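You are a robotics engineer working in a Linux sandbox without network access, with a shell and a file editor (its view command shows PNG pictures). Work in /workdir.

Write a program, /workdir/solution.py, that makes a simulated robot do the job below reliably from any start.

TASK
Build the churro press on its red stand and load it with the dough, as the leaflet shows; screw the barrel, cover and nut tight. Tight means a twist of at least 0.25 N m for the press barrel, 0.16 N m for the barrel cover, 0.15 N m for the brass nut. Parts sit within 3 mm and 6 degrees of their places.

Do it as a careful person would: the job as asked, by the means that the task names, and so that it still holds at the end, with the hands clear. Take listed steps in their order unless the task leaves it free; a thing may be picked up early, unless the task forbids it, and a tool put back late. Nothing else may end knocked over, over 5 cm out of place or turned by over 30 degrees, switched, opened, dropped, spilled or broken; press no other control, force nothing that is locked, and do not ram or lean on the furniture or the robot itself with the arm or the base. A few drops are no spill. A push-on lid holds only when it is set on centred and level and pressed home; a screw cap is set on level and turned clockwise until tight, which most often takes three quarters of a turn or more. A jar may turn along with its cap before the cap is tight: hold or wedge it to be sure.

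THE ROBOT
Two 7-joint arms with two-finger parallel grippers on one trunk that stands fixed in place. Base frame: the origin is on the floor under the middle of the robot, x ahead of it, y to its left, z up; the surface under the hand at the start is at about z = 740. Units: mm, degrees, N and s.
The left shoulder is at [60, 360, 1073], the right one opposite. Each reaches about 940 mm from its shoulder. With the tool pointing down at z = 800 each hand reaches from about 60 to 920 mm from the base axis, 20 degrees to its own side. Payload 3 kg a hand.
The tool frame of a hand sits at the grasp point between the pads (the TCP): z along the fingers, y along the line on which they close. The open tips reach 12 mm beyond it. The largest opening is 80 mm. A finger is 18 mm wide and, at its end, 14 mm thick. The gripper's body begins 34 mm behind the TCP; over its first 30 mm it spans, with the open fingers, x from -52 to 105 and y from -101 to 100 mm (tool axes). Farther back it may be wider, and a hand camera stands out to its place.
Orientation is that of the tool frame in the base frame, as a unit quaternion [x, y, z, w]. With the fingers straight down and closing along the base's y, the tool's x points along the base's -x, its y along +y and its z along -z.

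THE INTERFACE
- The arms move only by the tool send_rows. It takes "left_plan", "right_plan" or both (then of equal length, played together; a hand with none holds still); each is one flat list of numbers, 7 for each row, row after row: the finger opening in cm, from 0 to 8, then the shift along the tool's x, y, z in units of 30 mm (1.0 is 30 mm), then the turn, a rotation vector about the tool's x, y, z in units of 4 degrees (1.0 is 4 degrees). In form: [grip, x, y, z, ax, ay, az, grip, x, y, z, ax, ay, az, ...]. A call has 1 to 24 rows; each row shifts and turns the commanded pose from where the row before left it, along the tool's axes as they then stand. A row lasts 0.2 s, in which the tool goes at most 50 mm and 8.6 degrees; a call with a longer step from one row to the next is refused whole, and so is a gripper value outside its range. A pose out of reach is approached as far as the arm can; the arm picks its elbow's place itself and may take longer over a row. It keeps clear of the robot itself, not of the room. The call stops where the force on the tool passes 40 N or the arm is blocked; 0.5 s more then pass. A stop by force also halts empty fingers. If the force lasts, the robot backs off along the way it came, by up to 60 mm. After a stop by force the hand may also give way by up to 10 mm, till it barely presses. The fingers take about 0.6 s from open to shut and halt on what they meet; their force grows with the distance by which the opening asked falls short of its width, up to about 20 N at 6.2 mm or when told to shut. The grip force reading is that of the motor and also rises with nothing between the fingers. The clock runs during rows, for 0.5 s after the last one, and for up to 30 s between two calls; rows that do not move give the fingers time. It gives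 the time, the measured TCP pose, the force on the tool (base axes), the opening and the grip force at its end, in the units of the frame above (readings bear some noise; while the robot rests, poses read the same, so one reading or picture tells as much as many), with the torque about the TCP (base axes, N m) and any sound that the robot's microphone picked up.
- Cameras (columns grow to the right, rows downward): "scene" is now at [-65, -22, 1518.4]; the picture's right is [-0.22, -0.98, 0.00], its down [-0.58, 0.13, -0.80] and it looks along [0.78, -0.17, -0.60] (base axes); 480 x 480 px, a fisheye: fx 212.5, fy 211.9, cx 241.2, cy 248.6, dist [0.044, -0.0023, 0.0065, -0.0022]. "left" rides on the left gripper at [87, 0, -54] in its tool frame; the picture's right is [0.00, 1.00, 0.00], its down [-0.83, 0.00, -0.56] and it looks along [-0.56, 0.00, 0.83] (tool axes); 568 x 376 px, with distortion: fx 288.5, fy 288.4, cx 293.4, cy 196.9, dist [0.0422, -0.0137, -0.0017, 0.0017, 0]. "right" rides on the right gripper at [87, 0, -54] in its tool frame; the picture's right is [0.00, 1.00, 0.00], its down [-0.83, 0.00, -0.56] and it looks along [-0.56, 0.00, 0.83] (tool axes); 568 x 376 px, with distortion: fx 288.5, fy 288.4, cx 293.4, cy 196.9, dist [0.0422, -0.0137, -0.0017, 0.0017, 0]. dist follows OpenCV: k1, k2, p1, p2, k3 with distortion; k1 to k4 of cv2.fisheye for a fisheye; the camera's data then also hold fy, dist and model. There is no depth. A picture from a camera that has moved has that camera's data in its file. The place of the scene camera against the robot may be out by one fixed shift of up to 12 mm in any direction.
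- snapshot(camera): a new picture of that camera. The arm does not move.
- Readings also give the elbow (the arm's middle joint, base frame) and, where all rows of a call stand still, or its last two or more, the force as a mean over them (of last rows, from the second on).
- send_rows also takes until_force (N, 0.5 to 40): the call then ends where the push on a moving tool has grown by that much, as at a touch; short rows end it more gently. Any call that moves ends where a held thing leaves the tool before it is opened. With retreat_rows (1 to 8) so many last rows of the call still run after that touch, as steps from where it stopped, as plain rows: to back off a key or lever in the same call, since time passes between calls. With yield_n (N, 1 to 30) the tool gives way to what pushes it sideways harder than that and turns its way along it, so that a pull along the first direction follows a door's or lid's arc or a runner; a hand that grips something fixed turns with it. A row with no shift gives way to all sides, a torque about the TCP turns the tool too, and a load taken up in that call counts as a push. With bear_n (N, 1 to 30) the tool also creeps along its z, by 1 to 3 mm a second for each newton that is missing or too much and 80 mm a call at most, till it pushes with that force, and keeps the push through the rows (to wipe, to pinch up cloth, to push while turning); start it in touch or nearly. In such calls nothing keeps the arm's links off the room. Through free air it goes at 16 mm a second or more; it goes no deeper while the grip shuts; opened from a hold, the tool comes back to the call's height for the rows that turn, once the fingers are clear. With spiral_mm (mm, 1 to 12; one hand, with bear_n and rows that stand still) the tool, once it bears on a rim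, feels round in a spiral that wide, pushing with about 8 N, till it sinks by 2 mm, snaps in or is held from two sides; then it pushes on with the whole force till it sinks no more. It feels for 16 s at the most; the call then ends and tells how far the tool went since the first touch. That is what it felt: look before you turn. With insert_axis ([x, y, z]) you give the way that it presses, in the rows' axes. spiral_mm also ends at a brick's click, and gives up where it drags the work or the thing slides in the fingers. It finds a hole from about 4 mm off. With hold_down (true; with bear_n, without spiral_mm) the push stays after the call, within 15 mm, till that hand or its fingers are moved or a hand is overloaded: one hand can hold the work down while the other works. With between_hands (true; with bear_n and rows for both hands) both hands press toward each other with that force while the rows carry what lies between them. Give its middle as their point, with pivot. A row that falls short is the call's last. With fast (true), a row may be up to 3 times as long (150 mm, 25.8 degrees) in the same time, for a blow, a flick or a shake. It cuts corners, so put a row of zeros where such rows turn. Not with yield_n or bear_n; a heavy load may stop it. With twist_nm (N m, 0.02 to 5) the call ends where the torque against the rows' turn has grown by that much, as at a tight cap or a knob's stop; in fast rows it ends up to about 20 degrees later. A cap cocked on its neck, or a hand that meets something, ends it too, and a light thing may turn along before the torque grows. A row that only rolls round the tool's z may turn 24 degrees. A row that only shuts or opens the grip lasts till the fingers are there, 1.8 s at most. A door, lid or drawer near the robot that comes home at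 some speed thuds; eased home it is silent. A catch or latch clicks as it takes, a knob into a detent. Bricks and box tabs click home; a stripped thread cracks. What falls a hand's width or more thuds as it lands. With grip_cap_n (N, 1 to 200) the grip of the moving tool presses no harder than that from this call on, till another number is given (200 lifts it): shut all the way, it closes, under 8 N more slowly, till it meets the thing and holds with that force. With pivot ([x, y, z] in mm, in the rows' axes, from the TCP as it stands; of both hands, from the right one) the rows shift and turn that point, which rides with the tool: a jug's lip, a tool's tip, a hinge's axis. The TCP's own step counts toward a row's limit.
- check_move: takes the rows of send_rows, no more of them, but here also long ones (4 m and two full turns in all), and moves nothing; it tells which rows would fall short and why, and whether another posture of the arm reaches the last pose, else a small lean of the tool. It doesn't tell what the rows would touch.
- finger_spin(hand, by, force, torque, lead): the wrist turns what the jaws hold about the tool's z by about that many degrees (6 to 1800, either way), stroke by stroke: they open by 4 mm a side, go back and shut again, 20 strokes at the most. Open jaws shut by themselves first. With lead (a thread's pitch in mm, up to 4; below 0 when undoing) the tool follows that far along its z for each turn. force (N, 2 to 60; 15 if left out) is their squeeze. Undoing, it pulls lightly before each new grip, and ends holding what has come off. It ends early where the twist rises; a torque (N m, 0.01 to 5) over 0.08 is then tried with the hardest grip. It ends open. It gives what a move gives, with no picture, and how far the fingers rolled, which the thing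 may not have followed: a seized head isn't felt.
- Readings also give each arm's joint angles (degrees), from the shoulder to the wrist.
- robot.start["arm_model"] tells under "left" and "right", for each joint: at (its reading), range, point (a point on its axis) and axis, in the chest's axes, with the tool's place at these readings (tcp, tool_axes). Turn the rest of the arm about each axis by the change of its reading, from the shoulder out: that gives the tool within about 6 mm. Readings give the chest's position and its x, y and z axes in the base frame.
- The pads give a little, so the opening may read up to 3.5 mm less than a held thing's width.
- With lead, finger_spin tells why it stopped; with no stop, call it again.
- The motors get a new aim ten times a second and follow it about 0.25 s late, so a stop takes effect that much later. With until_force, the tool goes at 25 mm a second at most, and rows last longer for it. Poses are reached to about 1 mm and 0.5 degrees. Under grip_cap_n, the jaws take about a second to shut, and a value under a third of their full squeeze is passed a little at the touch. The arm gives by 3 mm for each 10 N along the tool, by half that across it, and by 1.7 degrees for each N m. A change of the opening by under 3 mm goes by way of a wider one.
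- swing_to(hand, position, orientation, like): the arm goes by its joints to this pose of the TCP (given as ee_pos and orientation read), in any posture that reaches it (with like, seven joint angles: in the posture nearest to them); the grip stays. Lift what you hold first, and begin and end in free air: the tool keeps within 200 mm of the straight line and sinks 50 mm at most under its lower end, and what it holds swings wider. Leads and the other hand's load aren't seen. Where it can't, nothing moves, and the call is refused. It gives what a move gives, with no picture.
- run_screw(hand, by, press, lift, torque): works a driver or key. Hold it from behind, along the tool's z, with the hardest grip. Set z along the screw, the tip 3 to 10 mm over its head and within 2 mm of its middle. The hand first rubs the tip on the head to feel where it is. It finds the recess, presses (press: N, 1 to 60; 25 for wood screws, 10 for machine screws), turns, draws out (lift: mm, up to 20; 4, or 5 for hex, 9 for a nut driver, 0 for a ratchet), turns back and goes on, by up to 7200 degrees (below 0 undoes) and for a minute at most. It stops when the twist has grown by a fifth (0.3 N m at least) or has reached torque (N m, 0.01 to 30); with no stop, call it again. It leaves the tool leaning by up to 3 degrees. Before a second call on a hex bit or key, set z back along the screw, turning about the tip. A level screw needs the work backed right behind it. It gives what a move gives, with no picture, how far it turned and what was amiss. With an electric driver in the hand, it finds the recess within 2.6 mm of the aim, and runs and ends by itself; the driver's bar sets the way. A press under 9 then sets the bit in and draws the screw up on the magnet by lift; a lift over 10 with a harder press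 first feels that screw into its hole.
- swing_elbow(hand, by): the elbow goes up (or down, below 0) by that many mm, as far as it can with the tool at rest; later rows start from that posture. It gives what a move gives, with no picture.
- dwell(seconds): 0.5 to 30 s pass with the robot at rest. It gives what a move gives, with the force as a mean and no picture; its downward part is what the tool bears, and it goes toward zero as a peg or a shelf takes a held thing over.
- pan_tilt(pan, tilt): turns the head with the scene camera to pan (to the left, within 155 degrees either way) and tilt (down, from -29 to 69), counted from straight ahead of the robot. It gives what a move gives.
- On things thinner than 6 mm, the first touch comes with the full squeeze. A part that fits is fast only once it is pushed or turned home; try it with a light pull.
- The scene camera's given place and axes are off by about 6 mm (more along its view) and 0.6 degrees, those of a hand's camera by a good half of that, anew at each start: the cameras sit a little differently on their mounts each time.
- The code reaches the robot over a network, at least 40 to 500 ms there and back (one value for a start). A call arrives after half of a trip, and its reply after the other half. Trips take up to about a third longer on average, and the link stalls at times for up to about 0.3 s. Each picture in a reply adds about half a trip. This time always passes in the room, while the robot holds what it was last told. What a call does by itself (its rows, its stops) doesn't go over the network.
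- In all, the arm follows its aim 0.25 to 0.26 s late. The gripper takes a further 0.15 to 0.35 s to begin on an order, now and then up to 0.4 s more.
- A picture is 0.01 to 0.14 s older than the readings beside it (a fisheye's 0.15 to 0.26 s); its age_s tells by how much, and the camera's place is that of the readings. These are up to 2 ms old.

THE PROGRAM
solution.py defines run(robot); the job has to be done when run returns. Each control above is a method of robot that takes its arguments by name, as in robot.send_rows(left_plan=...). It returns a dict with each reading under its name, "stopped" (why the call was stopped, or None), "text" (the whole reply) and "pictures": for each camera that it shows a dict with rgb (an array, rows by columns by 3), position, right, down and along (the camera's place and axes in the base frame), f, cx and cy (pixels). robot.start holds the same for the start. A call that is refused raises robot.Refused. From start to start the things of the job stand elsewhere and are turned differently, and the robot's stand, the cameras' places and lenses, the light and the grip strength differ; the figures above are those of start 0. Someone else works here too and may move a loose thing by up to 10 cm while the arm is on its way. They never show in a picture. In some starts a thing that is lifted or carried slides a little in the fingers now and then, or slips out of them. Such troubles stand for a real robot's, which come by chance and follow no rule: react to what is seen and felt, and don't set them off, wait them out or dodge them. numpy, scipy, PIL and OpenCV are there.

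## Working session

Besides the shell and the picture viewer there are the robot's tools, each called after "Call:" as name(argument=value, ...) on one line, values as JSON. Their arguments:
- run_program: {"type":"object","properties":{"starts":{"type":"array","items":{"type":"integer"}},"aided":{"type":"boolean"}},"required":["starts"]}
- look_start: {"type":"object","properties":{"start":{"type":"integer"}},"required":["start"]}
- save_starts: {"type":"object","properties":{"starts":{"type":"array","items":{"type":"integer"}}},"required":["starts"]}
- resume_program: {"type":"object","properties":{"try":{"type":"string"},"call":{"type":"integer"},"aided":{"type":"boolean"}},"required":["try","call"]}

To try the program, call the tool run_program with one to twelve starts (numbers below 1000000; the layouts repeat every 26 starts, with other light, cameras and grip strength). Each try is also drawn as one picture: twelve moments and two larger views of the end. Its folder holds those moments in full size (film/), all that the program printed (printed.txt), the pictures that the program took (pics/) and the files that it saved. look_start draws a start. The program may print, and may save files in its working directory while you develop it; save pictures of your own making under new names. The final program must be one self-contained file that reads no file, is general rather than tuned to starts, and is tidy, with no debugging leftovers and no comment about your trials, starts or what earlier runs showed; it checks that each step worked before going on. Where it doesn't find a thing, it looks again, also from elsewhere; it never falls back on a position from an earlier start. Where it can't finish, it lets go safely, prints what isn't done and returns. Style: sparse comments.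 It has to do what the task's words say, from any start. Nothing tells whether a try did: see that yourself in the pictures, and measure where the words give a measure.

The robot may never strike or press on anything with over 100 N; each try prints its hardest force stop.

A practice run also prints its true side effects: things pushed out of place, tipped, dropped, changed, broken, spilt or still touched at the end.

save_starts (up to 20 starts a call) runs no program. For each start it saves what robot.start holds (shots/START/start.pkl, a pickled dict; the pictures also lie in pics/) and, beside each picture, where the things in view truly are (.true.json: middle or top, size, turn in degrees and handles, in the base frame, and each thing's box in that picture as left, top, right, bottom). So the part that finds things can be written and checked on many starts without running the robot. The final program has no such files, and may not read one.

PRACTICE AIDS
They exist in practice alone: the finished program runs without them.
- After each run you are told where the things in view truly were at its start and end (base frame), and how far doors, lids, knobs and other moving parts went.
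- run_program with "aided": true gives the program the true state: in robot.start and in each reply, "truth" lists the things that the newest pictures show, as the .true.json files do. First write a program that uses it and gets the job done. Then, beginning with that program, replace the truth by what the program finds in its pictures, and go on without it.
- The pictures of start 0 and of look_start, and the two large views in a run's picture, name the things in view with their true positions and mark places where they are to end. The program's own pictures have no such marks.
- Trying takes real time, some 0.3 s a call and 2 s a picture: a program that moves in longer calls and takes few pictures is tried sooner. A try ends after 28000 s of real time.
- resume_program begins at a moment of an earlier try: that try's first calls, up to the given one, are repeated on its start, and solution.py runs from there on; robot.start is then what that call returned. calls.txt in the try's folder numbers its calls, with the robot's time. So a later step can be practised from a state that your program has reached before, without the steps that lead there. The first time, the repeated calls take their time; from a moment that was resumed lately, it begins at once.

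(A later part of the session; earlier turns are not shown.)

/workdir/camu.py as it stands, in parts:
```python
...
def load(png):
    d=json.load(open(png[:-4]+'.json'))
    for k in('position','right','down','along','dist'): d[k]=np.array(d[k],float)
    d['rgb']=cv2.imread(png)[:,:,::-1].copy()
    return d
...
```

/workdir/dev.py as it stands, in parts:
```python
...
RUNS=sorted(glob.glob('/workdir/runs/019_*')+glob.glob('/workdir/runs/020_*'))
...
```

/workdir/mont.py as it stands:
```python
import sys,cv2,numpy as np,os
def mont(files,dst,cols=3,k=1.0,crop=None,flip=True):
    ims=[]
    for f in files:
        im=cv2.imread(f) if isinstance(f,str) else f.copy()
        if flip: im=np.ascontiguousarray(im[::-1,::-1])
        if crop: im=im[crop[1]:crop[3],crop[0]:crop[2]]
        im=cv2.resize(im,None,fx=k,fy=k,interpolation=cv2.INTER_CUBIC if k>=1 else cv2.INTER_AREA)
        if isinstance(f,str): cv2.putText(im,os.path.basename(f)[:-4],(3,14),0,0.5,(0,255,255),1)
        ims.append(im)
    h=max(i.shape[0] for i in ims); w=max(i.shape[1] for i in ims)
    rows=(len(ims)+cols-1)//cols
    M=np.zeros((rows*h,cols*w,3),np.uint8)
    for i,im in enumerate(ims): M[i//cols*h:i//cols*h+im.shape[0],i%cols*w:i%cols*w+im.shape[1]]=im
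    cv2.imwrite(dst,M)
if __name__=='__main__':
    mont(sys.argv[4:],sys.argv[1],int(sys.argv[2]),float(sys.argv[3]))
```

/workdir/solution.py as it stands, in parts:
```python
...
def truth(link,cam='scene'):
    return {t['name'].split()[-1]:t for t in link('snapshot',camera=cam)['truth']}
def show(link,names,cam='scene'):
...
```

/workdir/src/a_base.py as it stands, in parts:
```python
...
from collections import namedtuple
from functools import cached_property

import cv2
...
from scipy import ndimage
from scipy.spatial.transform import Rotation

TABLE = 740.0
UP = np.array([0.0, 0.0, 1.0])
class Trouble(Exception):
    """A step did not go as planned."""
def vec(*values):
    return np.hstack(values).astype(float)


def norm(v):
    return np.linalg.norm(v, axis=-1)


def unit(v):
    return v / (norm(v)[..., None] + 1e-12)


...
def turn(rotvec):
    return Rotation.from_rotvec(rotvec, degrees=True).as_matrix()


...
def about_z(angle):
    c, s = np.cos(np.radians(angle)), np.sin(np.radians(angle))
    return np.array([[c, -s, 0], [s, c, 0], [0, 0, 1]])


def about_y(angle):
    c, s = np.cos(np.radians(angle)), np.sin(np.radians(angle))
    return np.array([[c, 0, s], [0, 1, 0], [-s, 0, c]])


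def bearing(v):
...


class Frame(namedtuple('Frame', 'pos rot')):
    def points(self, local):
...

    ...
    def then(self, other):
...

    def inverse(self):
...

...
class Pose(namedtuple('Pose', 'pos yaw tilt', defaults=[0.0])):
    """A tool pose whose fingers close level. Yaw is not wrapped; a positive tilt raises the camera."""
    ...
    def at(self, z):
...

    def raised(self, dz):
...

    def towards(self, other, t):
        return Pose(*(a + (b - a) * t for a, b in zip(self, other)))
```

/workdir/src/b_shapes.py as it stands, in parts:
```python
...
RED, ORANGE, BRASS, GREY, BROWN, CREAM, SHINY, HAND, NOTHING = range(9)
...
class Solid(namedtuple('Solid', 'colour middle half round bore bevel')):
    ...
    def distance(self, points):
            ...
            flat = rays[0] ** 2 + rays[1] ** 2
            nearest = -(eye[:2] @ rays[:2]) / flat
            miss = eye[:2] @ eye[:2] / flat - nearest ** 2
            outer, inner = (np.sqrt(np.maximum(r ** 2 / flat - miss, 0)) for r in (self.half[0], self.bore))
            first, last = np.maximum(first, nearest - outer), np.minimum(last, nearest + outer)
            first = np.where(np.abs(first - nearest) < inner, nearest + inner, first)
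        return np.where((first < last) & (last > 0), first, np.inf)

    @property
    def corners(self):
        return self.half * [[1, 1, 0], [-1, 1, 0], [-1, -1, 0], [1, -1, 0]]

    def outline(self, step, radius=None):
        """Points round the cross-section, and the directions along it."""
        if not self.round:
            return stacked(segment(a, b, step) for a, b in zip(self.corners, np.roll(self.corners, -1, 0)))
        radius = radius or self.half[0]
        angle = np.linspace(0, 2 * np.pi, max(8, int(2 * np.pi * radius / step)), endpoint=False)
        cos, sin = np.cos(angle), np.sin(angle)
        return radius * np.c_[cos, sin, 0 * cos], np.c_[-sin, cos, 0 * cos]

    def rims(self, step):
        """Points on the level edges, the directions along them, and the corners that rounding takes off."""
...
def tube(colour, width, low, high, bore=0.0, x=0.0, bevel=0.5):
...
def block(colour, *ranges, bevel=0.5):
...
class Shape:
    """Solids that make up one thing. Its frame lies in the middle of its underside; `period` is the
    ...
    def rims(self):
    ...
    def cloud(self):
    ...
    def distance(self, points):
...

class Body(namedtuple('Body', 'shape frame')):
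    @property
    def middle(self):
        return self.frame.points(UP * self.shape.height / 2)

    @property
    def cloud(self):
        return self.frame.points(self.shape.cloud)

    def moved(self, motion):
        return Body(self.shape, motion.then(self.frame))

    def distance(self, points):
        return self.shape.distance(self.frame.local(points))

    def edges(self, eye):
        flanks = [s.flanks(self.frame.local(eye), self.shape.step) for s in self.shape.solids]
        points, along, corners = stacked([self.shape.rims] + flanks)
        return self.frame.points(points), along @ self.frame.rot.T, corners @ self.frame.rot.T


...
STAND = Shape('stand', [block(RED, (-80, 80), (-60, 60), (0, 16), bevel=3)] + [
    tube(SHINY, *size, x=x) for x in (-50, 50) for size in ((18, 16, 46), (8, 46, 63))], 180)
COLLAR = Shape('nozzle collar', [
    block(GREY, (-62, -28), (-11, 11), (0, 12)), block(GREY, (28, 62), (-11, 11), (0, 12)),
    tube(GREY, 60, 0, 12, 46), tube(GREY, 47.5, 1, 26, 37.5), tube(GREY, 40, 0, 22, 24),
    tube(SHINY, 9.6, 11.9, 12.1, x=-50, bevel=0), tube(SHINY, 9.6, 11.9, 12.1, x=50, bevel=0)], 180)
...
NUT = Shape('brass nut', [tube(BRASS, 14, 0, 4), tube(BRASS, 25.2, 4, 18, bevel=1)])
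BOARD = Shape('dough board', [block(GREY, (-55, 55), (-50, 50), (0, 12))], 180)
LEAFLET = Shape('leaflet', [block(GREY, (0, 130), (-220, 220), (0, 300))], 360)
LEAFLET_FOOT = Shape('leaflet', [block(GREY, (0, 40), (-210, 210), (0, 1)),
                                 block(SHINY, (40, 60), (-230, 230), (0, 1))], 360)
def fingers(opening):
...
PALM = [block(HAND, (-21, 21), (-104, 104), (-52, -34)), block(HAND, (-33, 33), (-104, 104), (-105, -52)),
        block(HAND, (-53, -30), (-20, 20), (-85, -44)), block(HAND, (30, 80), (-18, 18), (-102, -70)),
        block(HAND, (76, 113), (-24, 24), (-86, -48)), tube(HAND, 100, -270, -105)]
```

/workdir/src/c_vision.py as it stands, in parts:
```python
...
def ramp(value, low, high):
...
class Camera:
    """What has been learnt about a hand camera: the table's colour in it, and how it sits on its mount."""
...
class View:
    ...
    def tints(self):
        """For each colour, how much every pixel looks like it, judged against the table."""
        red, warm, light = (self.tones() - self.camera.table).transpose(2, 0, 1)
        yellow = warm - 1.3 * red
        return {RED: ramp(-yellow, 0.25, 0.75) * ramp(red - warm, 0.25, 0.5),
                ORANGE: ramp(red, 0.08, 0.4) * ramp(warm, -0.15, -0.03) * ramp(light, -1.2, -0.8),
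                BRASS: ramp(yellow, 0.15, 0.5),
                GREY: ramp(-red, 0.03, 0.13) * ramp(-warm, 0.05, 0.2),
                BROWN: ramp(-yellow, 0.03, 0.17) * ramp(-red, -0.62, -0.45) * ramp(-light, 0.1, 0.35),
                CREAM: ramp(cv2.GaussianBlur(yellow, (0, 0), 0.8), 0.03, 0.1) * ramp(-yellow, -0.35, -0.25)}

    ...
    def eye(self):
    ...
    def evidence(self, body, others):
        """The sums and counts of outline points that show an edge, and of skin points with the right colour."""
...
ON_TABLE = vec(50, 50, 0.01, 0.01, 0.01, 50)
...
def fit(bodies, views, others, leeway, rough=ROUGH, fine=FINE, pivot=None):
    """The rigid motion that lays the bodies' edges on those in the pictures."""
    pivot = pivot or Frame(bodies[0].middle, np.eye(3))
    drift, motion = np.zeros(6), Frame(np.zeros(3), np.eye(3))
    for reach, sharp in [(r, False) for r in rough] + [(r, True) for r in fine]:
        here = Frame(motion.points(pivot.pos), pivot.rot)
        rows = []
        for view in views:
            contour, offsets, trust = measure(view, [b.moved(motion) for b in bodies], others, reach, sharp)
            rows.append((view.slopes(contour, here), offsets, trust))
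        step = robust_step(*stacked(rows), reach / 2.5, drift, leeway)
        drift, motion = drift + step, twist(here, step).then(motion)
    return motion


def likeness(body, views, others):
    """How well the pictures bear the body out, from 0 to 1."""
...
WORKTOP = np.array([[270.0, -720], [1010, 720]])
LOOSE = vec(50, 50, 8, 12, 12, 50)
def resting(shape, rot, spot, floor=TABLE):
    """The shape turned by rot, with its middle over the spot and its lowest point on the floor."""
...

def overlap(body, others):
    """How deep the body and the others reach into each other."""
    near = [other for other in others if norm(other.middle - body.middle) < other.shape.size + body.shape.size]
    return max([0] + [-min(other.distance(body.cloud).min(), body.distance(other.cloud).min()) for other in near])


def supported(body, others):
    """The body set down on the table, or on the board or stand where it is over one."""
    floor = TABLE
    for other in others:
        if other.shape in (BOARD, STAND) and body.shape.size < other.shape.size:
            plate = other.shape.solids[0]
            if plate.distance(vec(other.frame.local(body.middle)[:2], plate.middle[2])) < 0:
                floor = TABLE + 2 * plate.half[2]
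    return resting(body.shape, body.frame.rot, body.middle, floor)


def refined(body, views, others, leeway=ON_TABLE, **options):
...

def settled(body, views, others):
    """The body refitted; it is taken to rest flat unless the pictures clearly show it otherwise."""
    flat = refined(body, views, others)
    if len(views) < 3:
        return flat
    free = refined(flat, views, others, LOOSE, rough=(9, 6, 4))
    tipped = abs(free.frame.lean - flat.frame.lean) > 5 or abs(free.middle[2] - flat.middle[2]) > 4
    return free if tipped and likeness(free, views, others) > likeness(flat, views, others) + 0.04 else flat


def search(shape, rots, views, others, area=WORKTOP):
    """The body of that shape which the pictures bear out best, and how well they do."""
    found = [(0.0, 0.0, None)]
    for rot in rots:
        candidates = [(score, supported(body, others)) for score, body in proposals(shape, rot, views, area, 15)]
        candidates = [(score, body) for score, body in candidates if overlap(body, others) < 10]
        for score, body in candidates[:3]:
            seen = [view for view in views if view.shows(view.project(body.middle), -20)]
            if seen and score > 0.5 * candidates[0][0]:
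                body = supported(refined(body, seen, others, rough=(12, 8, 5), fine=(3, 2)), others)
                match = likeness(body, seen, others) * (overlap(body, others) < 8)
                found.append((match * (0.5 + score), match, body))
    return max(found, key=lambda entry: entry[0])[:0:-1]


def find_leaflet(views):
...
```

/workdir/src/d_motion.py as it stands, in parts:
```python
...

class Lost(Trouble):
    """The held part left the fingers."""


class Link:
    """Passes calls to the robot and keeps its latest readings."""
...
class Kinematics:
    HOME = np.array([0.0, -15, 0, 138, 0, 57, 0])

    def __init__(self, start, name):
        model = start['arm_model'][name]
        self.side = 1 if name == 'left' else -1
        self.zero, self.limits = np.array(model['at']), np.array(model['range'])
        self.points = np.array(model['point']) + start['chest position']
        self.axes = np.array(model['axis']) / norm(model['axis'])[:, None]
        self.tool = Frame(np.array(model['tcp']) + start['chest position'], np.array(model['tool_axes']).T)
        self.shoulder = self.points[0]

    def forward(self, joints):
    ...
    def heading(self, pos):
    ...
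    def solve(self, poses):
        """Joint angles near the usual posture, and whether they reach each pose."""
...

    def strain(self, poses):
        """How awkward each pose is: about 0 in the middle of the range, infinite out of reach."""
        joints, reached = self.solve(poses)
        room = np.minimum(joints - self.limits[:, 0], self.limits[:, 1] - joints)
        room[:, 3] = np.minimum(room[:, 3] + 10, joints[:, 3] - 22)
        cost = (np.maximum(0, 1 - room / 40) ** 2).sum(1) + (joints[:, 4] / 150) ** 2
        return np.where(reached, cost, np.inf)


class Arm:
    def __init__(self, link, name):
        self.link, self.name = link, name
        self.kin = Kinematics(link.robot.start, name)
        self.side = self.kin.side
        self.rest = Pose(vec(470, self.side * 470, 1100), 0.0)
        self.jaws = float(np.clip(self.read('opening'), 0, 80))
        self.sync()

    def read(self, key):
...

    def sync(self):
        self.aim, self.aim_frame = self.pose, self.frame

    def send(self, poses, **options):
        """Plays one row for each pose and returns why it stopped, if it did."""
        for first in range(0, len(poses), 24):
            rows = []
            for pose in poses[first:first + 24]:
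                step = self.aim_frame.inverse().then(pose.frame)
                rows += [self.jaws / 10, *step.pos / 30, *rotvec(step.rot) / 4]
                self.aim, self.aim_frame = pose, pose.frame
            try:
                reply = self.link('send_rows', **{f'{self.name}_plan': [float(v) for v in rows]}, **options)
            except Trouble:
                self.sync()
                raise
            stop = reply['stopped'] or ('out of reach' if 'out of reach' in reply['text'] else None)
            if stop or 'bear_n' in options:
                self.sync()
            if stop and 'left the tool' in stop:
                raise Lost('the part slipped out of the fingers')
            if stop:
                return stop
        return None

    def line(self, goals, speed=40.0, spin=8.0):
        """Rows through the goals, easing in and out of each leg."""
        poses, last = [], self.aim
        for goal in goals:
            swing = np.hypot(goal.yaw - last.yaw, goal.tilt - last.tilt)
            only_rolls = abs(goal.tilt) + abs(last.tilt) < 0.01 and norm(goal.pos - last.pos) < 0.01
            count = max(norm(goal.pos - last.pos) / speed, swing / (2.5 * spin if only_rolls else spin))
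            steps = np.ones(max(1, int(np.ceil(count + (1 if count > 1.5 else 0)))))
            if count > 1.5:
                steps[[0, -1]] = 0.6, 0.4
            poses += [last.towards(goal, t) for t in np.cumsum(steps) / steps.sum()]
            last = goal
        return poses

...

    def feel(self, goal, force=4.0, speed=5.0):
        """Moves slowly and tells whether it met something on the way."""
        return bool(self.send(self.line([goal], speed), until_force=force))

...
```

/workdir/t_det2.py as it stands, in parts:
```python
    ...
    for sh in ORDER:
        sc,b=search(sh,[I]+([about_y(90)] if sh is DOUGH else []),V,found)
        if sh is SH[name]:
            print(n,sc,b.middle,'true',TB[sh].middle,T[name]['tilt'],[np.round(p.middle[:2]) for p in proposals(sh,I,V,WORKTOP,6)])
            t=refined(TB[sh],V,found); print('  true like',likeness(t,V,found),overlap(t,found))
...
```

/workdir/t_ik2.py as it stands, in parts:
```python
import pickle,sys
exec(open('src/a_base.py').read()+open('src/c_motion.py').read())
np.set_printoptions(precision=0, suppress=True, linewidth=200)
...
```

```bash
cd /workdir && sed -i "s/\[np.round(p.middle\[:2\]) for p in proposals/[(round(float(s),2),*np.round(p.middle[:2]).tolist()) for s,p in proposals/; s/sc,b=search/b,sc=search/" t_det2.py && python t_det2.py 41:nut 42:nut 48:nut 36:handle
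```

```text
41 0.6980114962551971 [502.34 400.5  749.  ] true [ 701. -255.  749.] 0 [(0.57, 699.0, -258.0), (0.56, 504.0, 399.0), (0.08, 984.0, 102.0), (0.08, 900.0, -78.0), (0.06, 660.0, -624.0)]
  true like 0.643054046397998 0
42 0.7322051577221704 [473.58 447.03 749.  ] true [ 498. -179.  749.] 0 [(0.61, 477.0, 447.0), (0.58, 498.0, -180.0), (0.07, 927.0, -36.0), (0.06, 888.0, -207.0)]
  true like 0.7351289459383727 0
48 0.7502395779323435 [444.29 292.35 749.  ] true [ 670. -111.  749.] 0 [(0.63, 666.0, -111.0), (0.62, 441.0, 291.0), (0.08, 891.0, -15.0)]
  true like 0.7303044745860309 0
36 0.753072738920457 [ 610.28 -350.09  747.05] true [ 611.   -343.    747.05] 0 [(0.41, 600.0, -312.0), (0.41, 606.0, -330.0), (0.29, 915.0, -204.0), (0.27, 933.0, -225.0), (0.22, 900.0, -132.0), (0.19, 924.0, -96.0)]
  true like 0.7563323644815874 0
```

View /workdir/v/m1.png

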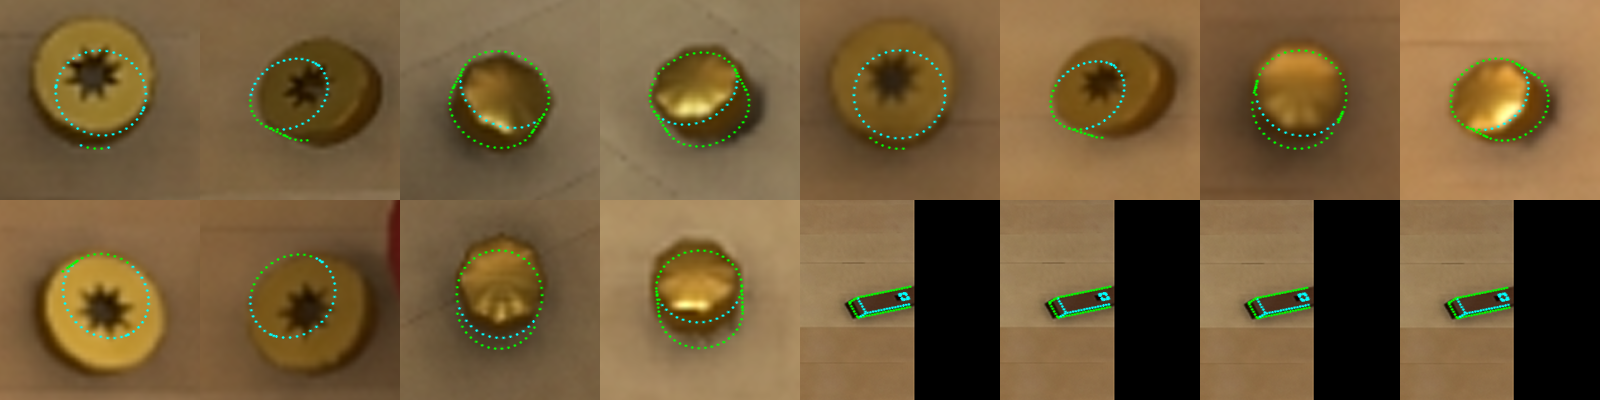

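```bash
cd /workdir && python - <<'EOF'
p='src/c_vision.py'; s=open(p).read()
a=s.index("def overlap"); b=s.index("def supported")
s=s[:a]+'''def neighbours(body, others, gap=0.0):
    return [other for other in others if other.shape is not body.shape
            and norm(other.middle - body.middle) < other.shape.size + body.shape.size + gap]


def overlaps(body, others, depth, share=0.12):
    """Whether the body and one of the others reach into each other that deep or that widely."""
    gaps = [a.distance(b.cloud) for other in neighbours(body, others) for a, b in ((body, other), (other, body))]
    return any(gap.min() < -depth or (gap < -1.5).mean() > share for gap in gaps)


'''+s[b:]
s=s.replace("if overlap(body, others) < 10]","if not overlaps(body, others, 10, 0.2)]").replace("* (overlap(body, others) < 8)","* (not overlaps(body, others, 8))")
s=s.replace("""                BROWN: ramp(-yellow, 0.03, 0.17) * ramp(-red, -0.62, -0.45) * ramp(-light, 0.1, 0.35),
""","""                BROWN: np.maximum(ramp(-yellow, 0.03, 0.17), ramp(-light, 1.0, 1.4))
                * ramp(-red, -0.62, -0.45) * ramp(-light, 0.1, 0.35),
""")
a=s.index("def settled"); b=s.index("def search")
s=s[:a]+'''def settled(body, views, others):
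    """The body refitted: flat on its support, unless it leans on a neighbour."""
    flat = refined(body, views, others)
    if len(views) < 2 or not overlaps(flat, others, 1.5):
        return flat
    free = refined(flat, views, others, LOOSE, rough=(9, 6, 4))
    plausible = free.cloud[:, 2].min() > TABLE - 3 and not overlaps(free, others, 4)
    return free if plausible and likeness(free, views, others) > likeness(flat, views, others) + 0.08 else flat


'''+s[b:]
open(p,'w').write(s)
EOF
export OMP_NUM_THREADS=1 OPENBLAS_NUM_THREADS=1; (python t_det.py 26 27 28 29 30 31 32 33 34 35 36 > /tmp/a.txt &  python t_det.py 38 41 42 44 45 46 47 48 49 51 37 > /tmp/b.txt; wait); cat /tmp/a.txt /tmp/b.txt | grep -E "ERR|lean|NO"; python -m cProfile -s tottime t_det.py 26 | head -25 | cut -c1-150
```

```text
37 | sta 0.74 | boa 0.85 | bar 0.89 | col 0.65 | cov 0.89 | han 0.86 | plu 0.55 | rin 0.98 | dou 0.94 lean90/90 | noz 0.86 | nut 0.85 9.4 1.7 2.3s
38 | sta 0.77 | boa 0.84 | bar 0.85 | col 0.52 | cov 0.85 | han 0.77 | plu 0.54 | rin 0.97 | dou 0.86 lean90/90 | noz 0.83 | nut 0.84 8.8 1.9 3.0s
41 | sta 0.74 | boa 0.88 | bar 0.90 | col 0.57 | cov 0.85 | han 0.85 ERR3 | plu 0.58 ERR3 | rin 0.86 | dou 0.81 ERR6 lean0/14 | noz 0.85 | nut 0.89 9.2 1.7 2.8s
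42 | sta 0.78 | boa 0.89 | bar 0.93 | col 0.81 | cov 0.84 | han 0.87 | plu 0.58 | rin 0.99 | dou 0.77 lean90/90 | noz 0.83 | nut 0.84 8.7 1.6 2.0s
44 | sta 0.75 | boa 0.89 | bar 0.80 | col 0.74 | cov 0.85 | han 0.89 | plu 0.56 | rin 0.96 | dou 0.65 lean90/90 | noz 0.84 | nut 0.82 7.8 1.5 2.0s
46 | sta 0.75 | boa 0.55 ERR6 | bar 0.89 | col 0.62 | cov 0.85 | han 0.84 | plu 0.63 | rin 0.96 | dou 0.82 | noz 0.79 | nut 0.87 8.7 1.7 2.6s
48 | sta 0.74 | boa 0.86 | bar 0.84 | col 0.68 | cov 0.84 | han 0.87 | plu 0.58 | rin 0.95 | dou 0.82 lean90/90 | noz 0.86 | nut 0.90 9.5 1.7 2.4s
26 | sta 0.71 | boa 0.90 | bar 0.86 | col 0.63 | cov 0.83 | han 0.88 | plu 0.58 | rin 0.98 | dou 0.77 | noz 0.85 | nut 0.88 8.6 1.8 2.4s
         2709023 function calls (2686295 primitive calls) in 14.105 seconds

   Ordered by: internal time

   ncalls  tottime  percall  cumtime  percall filename:lineno(function)
      118    3.191    0.027    3.191    0.027 {filter2D}
    98945    1.881    0.000    1.881    0.000 {method 'reduce' of 'numpy.ufunc' objects}
     9612    1.095    0.000    2.106    0.000 SRC:352(project)
    21024    0.980    0.000    2.429    0.000 SRC:123(entry)
     1935    0.754    0.000    3.649    0.002 SRC:238(cast)
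     1748    0.389    0.000    6.050    0.003 SRC:363(contour)
    37775    0.345    0.000    0.345    0.000 SRC:60(local)
     1790    0.290    0.000    0.290    0.000 {remap}
    12426    0.225    0.000    0.225    0.000 SRC:34(turn)
    32356    0.220    0.000    0.492    0.000 _linalg.py:2623(norm)
    40800    0.194    0.000    0.194    0.000 SRC:57(points)
    42566    0.153    0.000    0.231    0.000 numeric.py:1420(normalize_axis_tuple)
      228    0.152    0.001    0.194    0.001 SRC:449(robust_step)
    10184    0.149    0.000    0.161    0.000 shape_base.py:380(stack)
      823    0.134    0.000    0.221    0.000 SRC:389(colour_steps)
    21241    0.113    0.000    0.393    0.000 numeric.py:1482(moveaxis)
     4628    0.112    0.000    0.744    0.000 SRC:158(flanks)
     1279    0.111    0.000    0.551    0.000 SRC:406(edge_offsets)
     2378    0.110    0.000    0.309    0.000 SRC:360(shows)
```

```bash
cd /workdir && python - <<'EOF'
from dev import *
for d in RUNS:
    L=json.load(open(d+'/log.json')); seen={}
    for i,l in enumerate(L):
        for t in l['truth']:
            c=np.array(t['centre'])
            if t['name'] in seen and norm(seen[t['name']]-c)>2: print(d[-2:],i,l['tag'],np.round(l['pos']),t['name'],seen[t['name']],c)
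            seen[t['name']]=c
S=pickle.load(open('shots/0/start.pkl','rb'))
m=S['arm_model']['left']
for k in m: print(k,np.array(m[k]).round(2).tolist())
print(S.keys())
EOF
tail -25 runs/018_start24/printed.txt | tail -5 | cut -c1-300; ls runs/018_start24; grep -h -i "moved" runs/*/printed.txt | sort | uniq -c
```

```text
at [18.54, 16.24, 4.92, 100.58, -1.54, 63.25, 23.98]
range [[-164.0, 164.0], [-99.0, 99.0], [-164.0, 164.0], [6.0, 174.0], [-164.0, 164.0], [-33.0, 179.0], [-209.0, 119.0]]
point [[60.0, 360.0, 0.0], [60.0, 360.0, 0.0], [143.8, 331.9, 303.4], [216.4, 300.1, 280.4], [564.6, 147.9, 181.1], [564.6, 147.9, 181.1], [645.0, 112.1, 74.1]]
axis [[0.0, 0.0, -1.0], [0.32, 0.95, 0.0], [-0.27, 0.09, -0.96], [0.39, 0.92, -0.02], [-0.82, 0.36, 0.45], [0.41, 0.91, 0.0], [0.0, -0.0, 1.0]]
  File "solution.py", line 305, in strokes
    stop=a.send(a.line([e],spin=7.5),twist_nm=tw,bear_n=4,insert_axis=dn); brief(a,'stroke')
  File "solution.py", line 219, in send
    raise Lost('the part slipped out of the fingers')
<run_path>.Lost: the part slipped out of the fingers
calls.txt
film
film.png
pics
printed.txt
solution.py
      1 movedTraceback (most recent call last):
  File "<stdin>", line 11, in <module>
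numpy._core._exceptions._UFuncOutputCastingError: Cannot cast ufunc 'multiply' output from dtype('float64') to dtype('bool') with casting rule 'same_kind'
```

```bash
cd /workdir && cat > t_ik3.py <<'EOF'
from dev import *
exec(open('src/d_motion.py').read())
for n in range(26):
    S=pickle.load(open(f'shots/{n}/start.pkl','rb'))
    T={}
    for c in ('scene','left','right'):
        for t in json.load(open(f'shots/{n}/pics/000_{c}.true.json'))['things']: T[t['name']]=t
    if 'press stand' not in T: print(n,'no stand'); continue
    c=np.array(T['press stand']['centre'][:2]); K=sorted([Kinematics(S,a) for a in ('left','right')],key=lambda k:norm(k.shoulder[:2]-c))
    out='%2d %s d=%3.0f/%3.0f'%(n,c,norm(K[0].shoulder[:2]-c),norm(K[1].shoulder[:2]-c))
    az=K[0].heading(vec(c,0))
    out+=' vert '+str(K[0].strain([Pose(vec(c,z),az) for z in (820,930,1020,1050,1080)]).round(1))
    az=K[1].heading(vec(c,0))
    for t in (-90,-70,-55,55,70,90):
        P=[Pose(vec(c,995)+about_z(az+y)@[45*np.sign(t),0,0],az+y,t) for y in range(-180,181,20)]
        J,ok=K[1].solve(P); s=K[1].strain(P); s[np.abs(J[:,5])<20]=np.inf
        out+=' |%d:%s'%(t,''.join('#' if v<0.6 else '+' if v<2 else '.' for v in s))
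    print(out)
EOF
python t_ik3.py
```

```text
 0 [ 740. -176.] d=704/866 vert [0. 0. 0. 0. 0.] |-90:......#............ |-70:......#.....#...... |-55:......##...##...... |55:..##...........##.. |70:..##...........#... |90:..##...........##..
 1 [695. -27.] d=717/744 vert [0. 0. 0. 0. 0.] |-90:.....###........... |-70:.....###........... |-55:.....###.#.+++..... |55:+.###.........###.. |70:..###.........###.. |90:..+##.........###..
 2 [ 487. -185.] d=461/692 vert [0. 0. 0. 0. 0.] |-90:....####........... |-70:....####........... |-55:....####........... |55:..####.......####.. |70:..####.......####.. |90:..+###.......####..
 3 [ 532. -123.] d=528/675 vert [0. 0. 0. 0. 0.] |-90:....###+........... |-70:....####........... |-55:....#####.......... |55:..####.......####+. |70:..####.......####.. |90:..+###.......###+..
 4 [676. -67.] d=682/749 vert [0. 0. 0. 0. 0.] |-90:.....###........... |-70:.....###........... |-55:.....###.#.+++..... |55:+.###.........###.. |70:..###.........###.. |90:..+##.........###..
 5 [752.  11.] d=775/785 vert [0.  0.  0.1 0.2 inf] |-90:...........###..... |-70:.....+.....###..... |-55:.....#++....##..... |55:+..##.........###.. |70:.+###.........###.. |90:..###.........##+..
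 6 [759.  73.] d=756/822 vert [0.  0.  0.  0.  0.1] |-90:...........##...... |-70:........+.+.#...... |-55:......##....#...... |55:...#...........##.. |70:.+.#...........##+. |90:..##...........##..
 7 [588.  21.] d=628/651 vert [0. 0. 0. 0. 0.] |-90:...........+###.... |-70:...........####.... |-55:...........#####... |55:..#####.....#####.. |70:..####.......####.. |90:..+###.......###+..
 8 [722.   1.] d=753/754 vert [0. 0. 0. 0. 0.] |-90:...........###..... |-70:...........###..... |-55:.....+++.#.###..... |55:..###.........###.+ |70:..###.........###.. |90:..###.........##+..
 9 [526. -90.] d=539/648 vert [0. 0. 0. 0. 0.] |-90:....###............ |-70:....####........... |-55:...#####........... |55:..#####.....#####.. |70:..####.......####.. |90:..+###.......###...
10 [746. -28.] d=762/788 vert [0.  0.  0.  0.  0.1] |-90:.....###.....+..... |-70:.....###.....+..... |-55:.....##....++#..... |55:..###.........##..+ |70:..###.........###+. |90:..+##.........###..
11 [ 764. -207.] d=720/904 vert [0. 0. 0. 0. 0.] |-90:..........+........ |-70:.......#.+.+....... |-55:.......#...#....... |55:..#.............#.. |70:+.#.............#.. |90:.+#.............#..
12 [610.  23.] d=645/670 vert [0. 0. 0. 0. 0.] |-90:...........+###.... |-70:...........####.... |-55:..........#####.... |55:..####.......####.. |70:..####.......####.. |90:..+###.......###+..
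13 [697.  44.] d=711/754 vert [0. 0. 0. 0. 0.] |-90:...........###..... |-70:...........###..... |-55:.....+++.#.###..... |55:..###.........###.+ |70:..###.........###.. |90:..###.........##+..
14 [620.  20.] d=655/677 vert [0. 0. 0. 0. 0.] |-90:...........+###.... |-70:...........####.... |-55:..........#####.... |55:..####.......####.. |70:..####.......####.. |90:..+###.......###+..
15 [586. -36.] d=618/658 vert [0. 0. 0. 0. 0.] |-90:....###+........... |-70:....####........... |-55:....####+.......... |55:..####.......####.. |70:..####.......####.. |90:..+###.......###+..
16 [586.  45.] d=613/664 vert [0. 0. 0. 0. 0.] |-90:...........+###.... |-70:...........####.... |-55:..........+####.... |55:..####.......####.. |70:..####.......####.. |90:..+###.......###+..
17 [ 725. -130.] d=704/826 vert [0. 0. 0. 0. 0.] |-90:......##........... |-70:......#.#.+.+...... |-55:......#....##...... |55:..##...........#... |70:.+##...........#.+. |90:..##...........##..
18 [453.  -3.] d=531/535 vert [0. 0. 0. 0. 0.] |-90:..#####............ |-70:..######........... |-55:########..+........ |55:.+###############.. |70:..######...######.. |90:...####+...#####...
19 [487. 126.] d=487/647 vert [0. 0. 0. 0. 0.] |-90:............###.... |-70:...........####.... |-55:...........#####... |55:..#####.....#####.. |70:..####.......####.. |90:...###.......###+..
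20 [547. -41.] d=582/631 vert [0. 0. 0. 0. 0.] |-90:....###............ |-70:...#####........... |-55:...#####........... |55:..#####.....#####.. |70:..####......#####.. |90:..+###.......###...
21 [719.  33.] d=736/767 vert [0. 0. 0. 0. 0.] |-90:...........###..... |-70:...........###..... |-55:.....+++.#..##..... |55:...##.........###.+ |70:.+###.........###.. |90:..###.........##+..
22 [ 485. -114.] d=491/637 vert [0. 0. 0. 0. 0.] |-90:....###............ |-70:....####........... |-55:...#####........... |55:..#####.....#####.. |70:..####.......####.. |90:..+###.......###...
23 [744. 149.] d=716/853 vert [0. 0. 0. 0. 0.] |-90:...........##...... |-70:......+.....#...... |-55:......##...##...... |55:..##...........##.. |70:...#...........##.. |90:..##...........##..
24 [558. -16.] d=605/624 vert [0. 0. 0. 0. 0.] |-90:....###............ |-70:...#####........... |-55:...#####........... |55:..#####.....#####.. |70:..#####.....#####.. |90:..+###.......###...
25 [661. -92.] d=658/752 vert [0. 0. 0. 0. 0.] |-90:.....###........... |-70:.....###........... |-55:.....###.#.+++..... |55:+.###.........###.. |70:..###.........###.. |90:..+##.........###..
```

```bash
cd /workdir && python - <<'EOF'
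p='src/b_shapes.py'; s=open(p).read()
a=s.index("class Body("); 
s=s[:a]+'''Thread = namedtuple('Thread', 'pitch twist')


class Part(Shape):
    """A thing to mount. It is gripped where it is `width` wide, with the fingertips `tips` above its
    underside, is set on `seat` above the table, and then drops or is screwed down by `sink`."""

    def __init__(self, name, solids, width, tips, seat, sink=0.0, period=0, thread=None):
        super().__init__(name, solids, period)
        self.width, self.tips, self.seat, self.sink, self.thread = width, tips, seat, sink, thread


'''+s[a:]
a=s.index("COLLAR = Shape("); b=s.index("BOARD = Shape(")
s=s[:a]+'''COLLAR = Part('nozzle collar', [
    block(GREY, (-62, -28), (-11, 11), (0, 12)), block(GREY, (28, 62), (-11, 11), (0, 12)),
    tube(GREY, 60, 0, 12, 46), tube(GREY, 47.5, 1, 26, 37.5), tube(GREY, 40, 0, 22, 24),
    tube(SHINY, 9.6, 11.9, 12.1, x=-50, bevel=0), tube(SHINY, 9.6, 11.9, 12.1, x=50, bevel=0)],
    width=47.5, tips=13.5, seat=46, period=180)
NOZZLE = Part('star nozzle', [tube(BRASS, 36, 0, 14, bevel=1)], width=36, tips=5.5, seat=68)
RING = Part('sealing ring', [tube(ORANGE, 59, 0, 6, 49.5)], width=59, tips=1.5, seat=58)
BARREL = Part('press barrel', [tube(SHINY, 58, 0, 107, 50), tube(RED, 62, 107, 114, 51)],
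              width=58, tips=77, seat=70, sink=6, thread=Thread(2.0, 0.36))
DOUGH = Part('dough', [tube(CREAM, 43, 0, 58, bevel=4)], width=43, tips=45, seat=135, sink=53)
PLUNGER = Part('plunger', [tube(GREY, 47, 0, 12), tube(SHINY, 10, 12, 107), tube(SHINY, 8.5, 107, 120),
                           tube(SHINY, 6, 120, 135.5)], width=9.5, tips=104, seat=140)
COVER = Part('barrel cover', [tube(SHINY, 47, 0, 8, 11.5), tube(RED, 60, 8, 24, 11.5, bevel=1.5)],
             width=60, tips=10, seat=175, sink=5, thread=Thread(2.0, 0.28))
HANDLE = Part('handle', [block(BROWN, (-60, 60), (-12, 12), (0, 14), bevel=1),
                         block(BROWN, (-4.3, 4.3), (-4.3, 4.3), (13.9, 14.1), bevel=0)],
              width=24, tips=2, seat=248, period=180)
NUT = Part('brass nut', [tube(BRASS, 14, 0, 4), tube(BRASS, 25.2, 4, 18, bevel=1)],
           width=25, tips=3.5, seat=267.8, sink=5.8, thread=Thread(1.0, 0.26))
STEPS = [COLLAR, NOZZLE, RING, BARREL, DOUGH, PLUNGER, COVER, HANDLE, NUT]

'''+s[b:]
s=s.replace("LEAFLET_FOOT =","BACK_SHELF = Shape('back of the counter', [block(GREY, (945, 1000), (-720, 720), (TABLE, TABLE + 135))])\nLEAFLET_FOOT =")
open(p,'w').write(s)

p='src/c_vision.py'; s=open(p).read()
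s=s.replace("""        yellow = warm - 1.3 * red
""","""        yellow = warm - 1.3 * red
        wood = light[(np.abs(red) < 0.06) & (np.abs(yellow) < 0.06)]
        light = light - (np.median(wood) if len(wood) > 10000 else 0)
""")
s+='''

class Scene:
    """Where everything is believed to be. The stand and the parts mounted on it move as one."""
    BY_SIZE = [STAND, BOARD, BARREL, COLLAR, COVER, HANDLE, PLUNGER, RING, DOUGH, NOZZLE, NUT]

    def __init__(self):
        self.bodies = {}
        self.mounted = []

    def others(self, *shapes):
        return [body for shape, body in self.bodies.items() if shape not in shapes]

    @property
    def missing(self):
        return [shape for shape in self.BY_SIZE if shape not in self.bodies]

    @property
    def loose(self):
        return [part for part in STEPS if part in self.bodies and part not in self.mounted]

    @property
    def top(self):
        return max(self.bodies[shape].frame.pos[2] + shape.height for shape in [STAND, *self.mounted])

    def on_axis(self, height):
        return vec(self.bodies[COLLAR if self.mounted else STAND].frame.pos[:2], TABLE + height)

    def seated(self, part):
        return Body(part, Frame(self.on_axis(part.seat - part.sink), self.bodies[STAND].frame.rot))

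    def move(self, shapes, motion):
        for shape in shapes:
            self.bodies[shape] = self.bodies[shape].moved(motion)

    def find(self, shape, views, area=WORKTOP, least=0.42):
        carried = self.mounted if shape is STAND else []
        others = self.others(shape, *carried)
        rots = [np.eye(3)] + {DOUGH: [about_y(90)], BARREL: [about_y(90)], PLUNGER: [about_y(99)]}.get(shape, [])
        body, match = search(shape, rots, views, others, area)
        if match < least:
            return False
        if carried:
            self.move(carried, body.frame.then(self.bodies[STAND].frame.inverse()))
        self.bodies[shape] = body
        return True

    def find_all(self, views):
        if LEAFLET not in self.bodies:
            self.bodies.update({LEAFLET: body for body in find_leaflet(views)})
        for shape in self.missing:
            self.find(shape, views)

    def calibrate(self, views):
        shapes = [shape for shape in self.bodies if shape is not LEAFLET]
        self.bodies.update(zip(shapes, calibrate([self.bodies[shape] for shape in shapes], views)))
        for part in self.loose:
            self.bodies[part] = settled(self.bodies[part], views, self.others(part))

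    def find_nearby(self, shape, view):
        area = self.bodies[shape].middle[:2] + [[-170 - shape.size], [170 + shape.size]]
        return self.find(shape, [view], np.clip(area, *WORKTOP), 0.5)

    def track(self, part, view):
        """Refits a loose part from close by, and tells whether it was found."""
        others = self.others(part)
        body = refined(self.bodies[part], [view], others, rough=(20, 12, 7, 4))
        if likeness(body, [view], others) > 0.4:
            self.bodies[part] = body
            return True
        return self.find_nearby(part, view)

    def track_press(self, view):
        """Follows the press if it has shifted, and tells whether the picture agrees with where it is."""
        press = [STAND, *self.mounted]
        stand = self.bodies[STAND]
        if view.evidence(stand, self.others(STAND))[1] < 25:
            return True
        motion = fit([self.bodies[shape] for shape in press[:2]], [view], self.others(*press[:2]), ON_TABLE)
        if likeness(stand.moved(motion), [view], self.others(STAND)) < 0.3:
            return self.find_nearby(STAND, view)
        if norm(motion.points(stand.middle) - stand.middle) > 1.5 or abs(motion.yaw) > 1:
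            self.move(press, motion)
        return True

    def notice_changes(self, view, *ignored):
        """Looks for the loose parts that should show in the picture and do not."""
        for part in self.loose:
            _, _, matches, skin = view.evidence(self.bodies[part], self.others(part))
            if part not in ignored and skin > 25 and matches < 0.2 * skin:
                self.find_nearby(part, view)

    def in_hand(self, part, view, yaw):
        """The held part as the picture shows it, if it has slid in the fingers."""
        body, others = self.bodies[part], self.others(part)
        leeway = vec(6, 0.2, 4, 0.2, 6, 6 if part is COLLAR else 0.01)
        seen = refined(body, [view], others, leeway, rough=(24, 14, 8, 5), pivot=Frame(view.tool.pos, about_z(yaw)))
        slid = norm(seen.cloud - body.cloud).max() > 1.5
        return seen if slid and likeness(seen, [view], others) > likeness(body, [view], others) + 0.05 else body

    def handle_on_press(self, view):
        """The mounted handle, turned as the picture shows it."""
        others, spot = self.others(HANDLE), self.on_axis(HANDLE.seat)
        trials = [Body(HANDLE, Frame(spot, about_z(yaw))) for yaw in range(0, 180, 6)]
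        shares = [matches / (skin + 10) for _, _, matches, skin in (view.evidence(body, others) for body in trials)]
        return refined(trials[int(np.argmax(shares))], [view], others, vec(1.5, 1.5, 0.3, 0.01, 0.01, 20))

    def confirm(self, part, view):
        """Enters the part as mounted if the picture shows it in its place."""
        others = self.others(part)
        body = self.handle_on_press(view) if part is HANDLE else refined(self.seated(part), [view], others, rough=(6, 4))
        if norm(body.middle - self.seated(part).middle) > 3 or likeness(body, [view], others) < 0.3:
            return False
        self.bodies[part] = body if part.period else self.seated(part)
        if part not in self.mounted:
            self.mounted.append(part)
        return True
'''
open(p,'w').write(s)

p='src/d_motion.py'; s=open(p).read()
a=s.index("    def strain("); b=s.index("class Arm:")
s=s[:a]+'''    def strain(self, joints):
        """How awkward each posture is: about 0 in the middle of the ranges, infinite with a straight wrist."""
        room = np.minimum(joints - self.limits[:, 0], self.limits[:, 1] - joints)
        room[:, 3] = np.minimum(room[:, 3] + 10, joints[:, 3] - 22)
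        room[:, 5] = np.minimum(room[:, 5], joints[:, 5] - 5)
        cost = (np.maximum(0, 1 - room / 40) ** 2).sum(1) * 2 + (joints[:, 4] / 200) ** 2
        return np.where(joints[:, 5] > 18, cost, np.inf)

    def limbs(self, joints):
        """For each posture, points along the middle of the links."""
        chain = self.forward(joints)[2][:, [2, 3, 5, 6]]
        return np.concatenate([chain[:, :-1] * (1 - t) + chain[:, 1:] * t for t in np.linspace(0, 1, 7)], 1)

    def cloud(self, joints, tool, opening):
        directions = unit(np.moveaxis(np.mgrid[-1:2, -1:2, -1:2], 0, -1).reshape(-1, 3))
        links = self.limbs(joints[None])[0][:, None] + LINK_RADIUS * directions
        return np.vstack([links.reshape(-1, 3), tool.points(Shape('hand', PALM + fingers(opening)).cloud)])


'''+s[b:]
s=s.replace("class Lost(Trouble):","LINK_RADIUS = 68.0\n\n\nclass Lost(Trouble):")
s=s.replace("    HOME = np.array([0.0, -15, 0, 138, 0, 57, 0])\n\n","")
s=s.replace("""        self.rest = Pose(vec(470, self.side * 470, 1100), 0.0)
""","""        self.rest = Pose(vec(450, self.side * 520, 1100), 0.0)
        self.rest_cloud = self.kin.cloud(self.kin.solve([self.rest])[0][0], self.rest.frame, 80)
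        self.load = None
        self.busy = False
""")
a=s.index("    @property\n    def force"); b=s.index("    def sync")
s=s[:a]+'''    @property
    def cloud(self):
        return self.kin.cloud(self.read('joint angles'), self.frame, self.read('opening'))

'''+s[b:]
s=s.replace("""            if stop and 'left the tool' in stop:
                raise Lost('the part slipped out of the fingers')
""","""            if self.load and self.read('opening') < max(3, self.load.shape.width - 12):
                raise Lost(f'the {self.load.shape.name} slipped out of the fingers')
""")
s=s.replace("""                steps[[0, -1]] = 0.6, 0.4
""","""                steps[[0, -1]] = 0.6, 0.4
                steps = np.append(steps, 0)
""")
a=s.index("    def feel(")
s=s[:a]+'''    def feel(self, goal, force=6.0, speed=5.0):
        """Moves slowly and tells whether it met something on the way. One stop alone may be noise."""
        last = None
        while self.send(self.line([goal], speed), until_force=force):
            if last is not None and norm(self.aim.pos - last) < 1:
                return True
            last, speed = self.aim.pos, min(speed, 2.5)
        return False

    def pause(self, rows=1, **options):
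        return self.send([self.aim] * rows, **options)

    def settle(self, goal):
        """Comes to rest at the goal, correcting by the measured pose."""
        self.move(goal, speed=20)
        for _ in range(3):
            self.pause()
            if self.pose.near(goal, 0.5, 0.4):
                break
            self.sync()
            self.move(goal)

    def set_jaws(self, width):
        self.jaws = float(np.clip(width, 0, 80))
        self.pause()
        return float(self.read('opening'))

    def twist(self):
        """The steady torque about the vertical."""
        self.pause(2)
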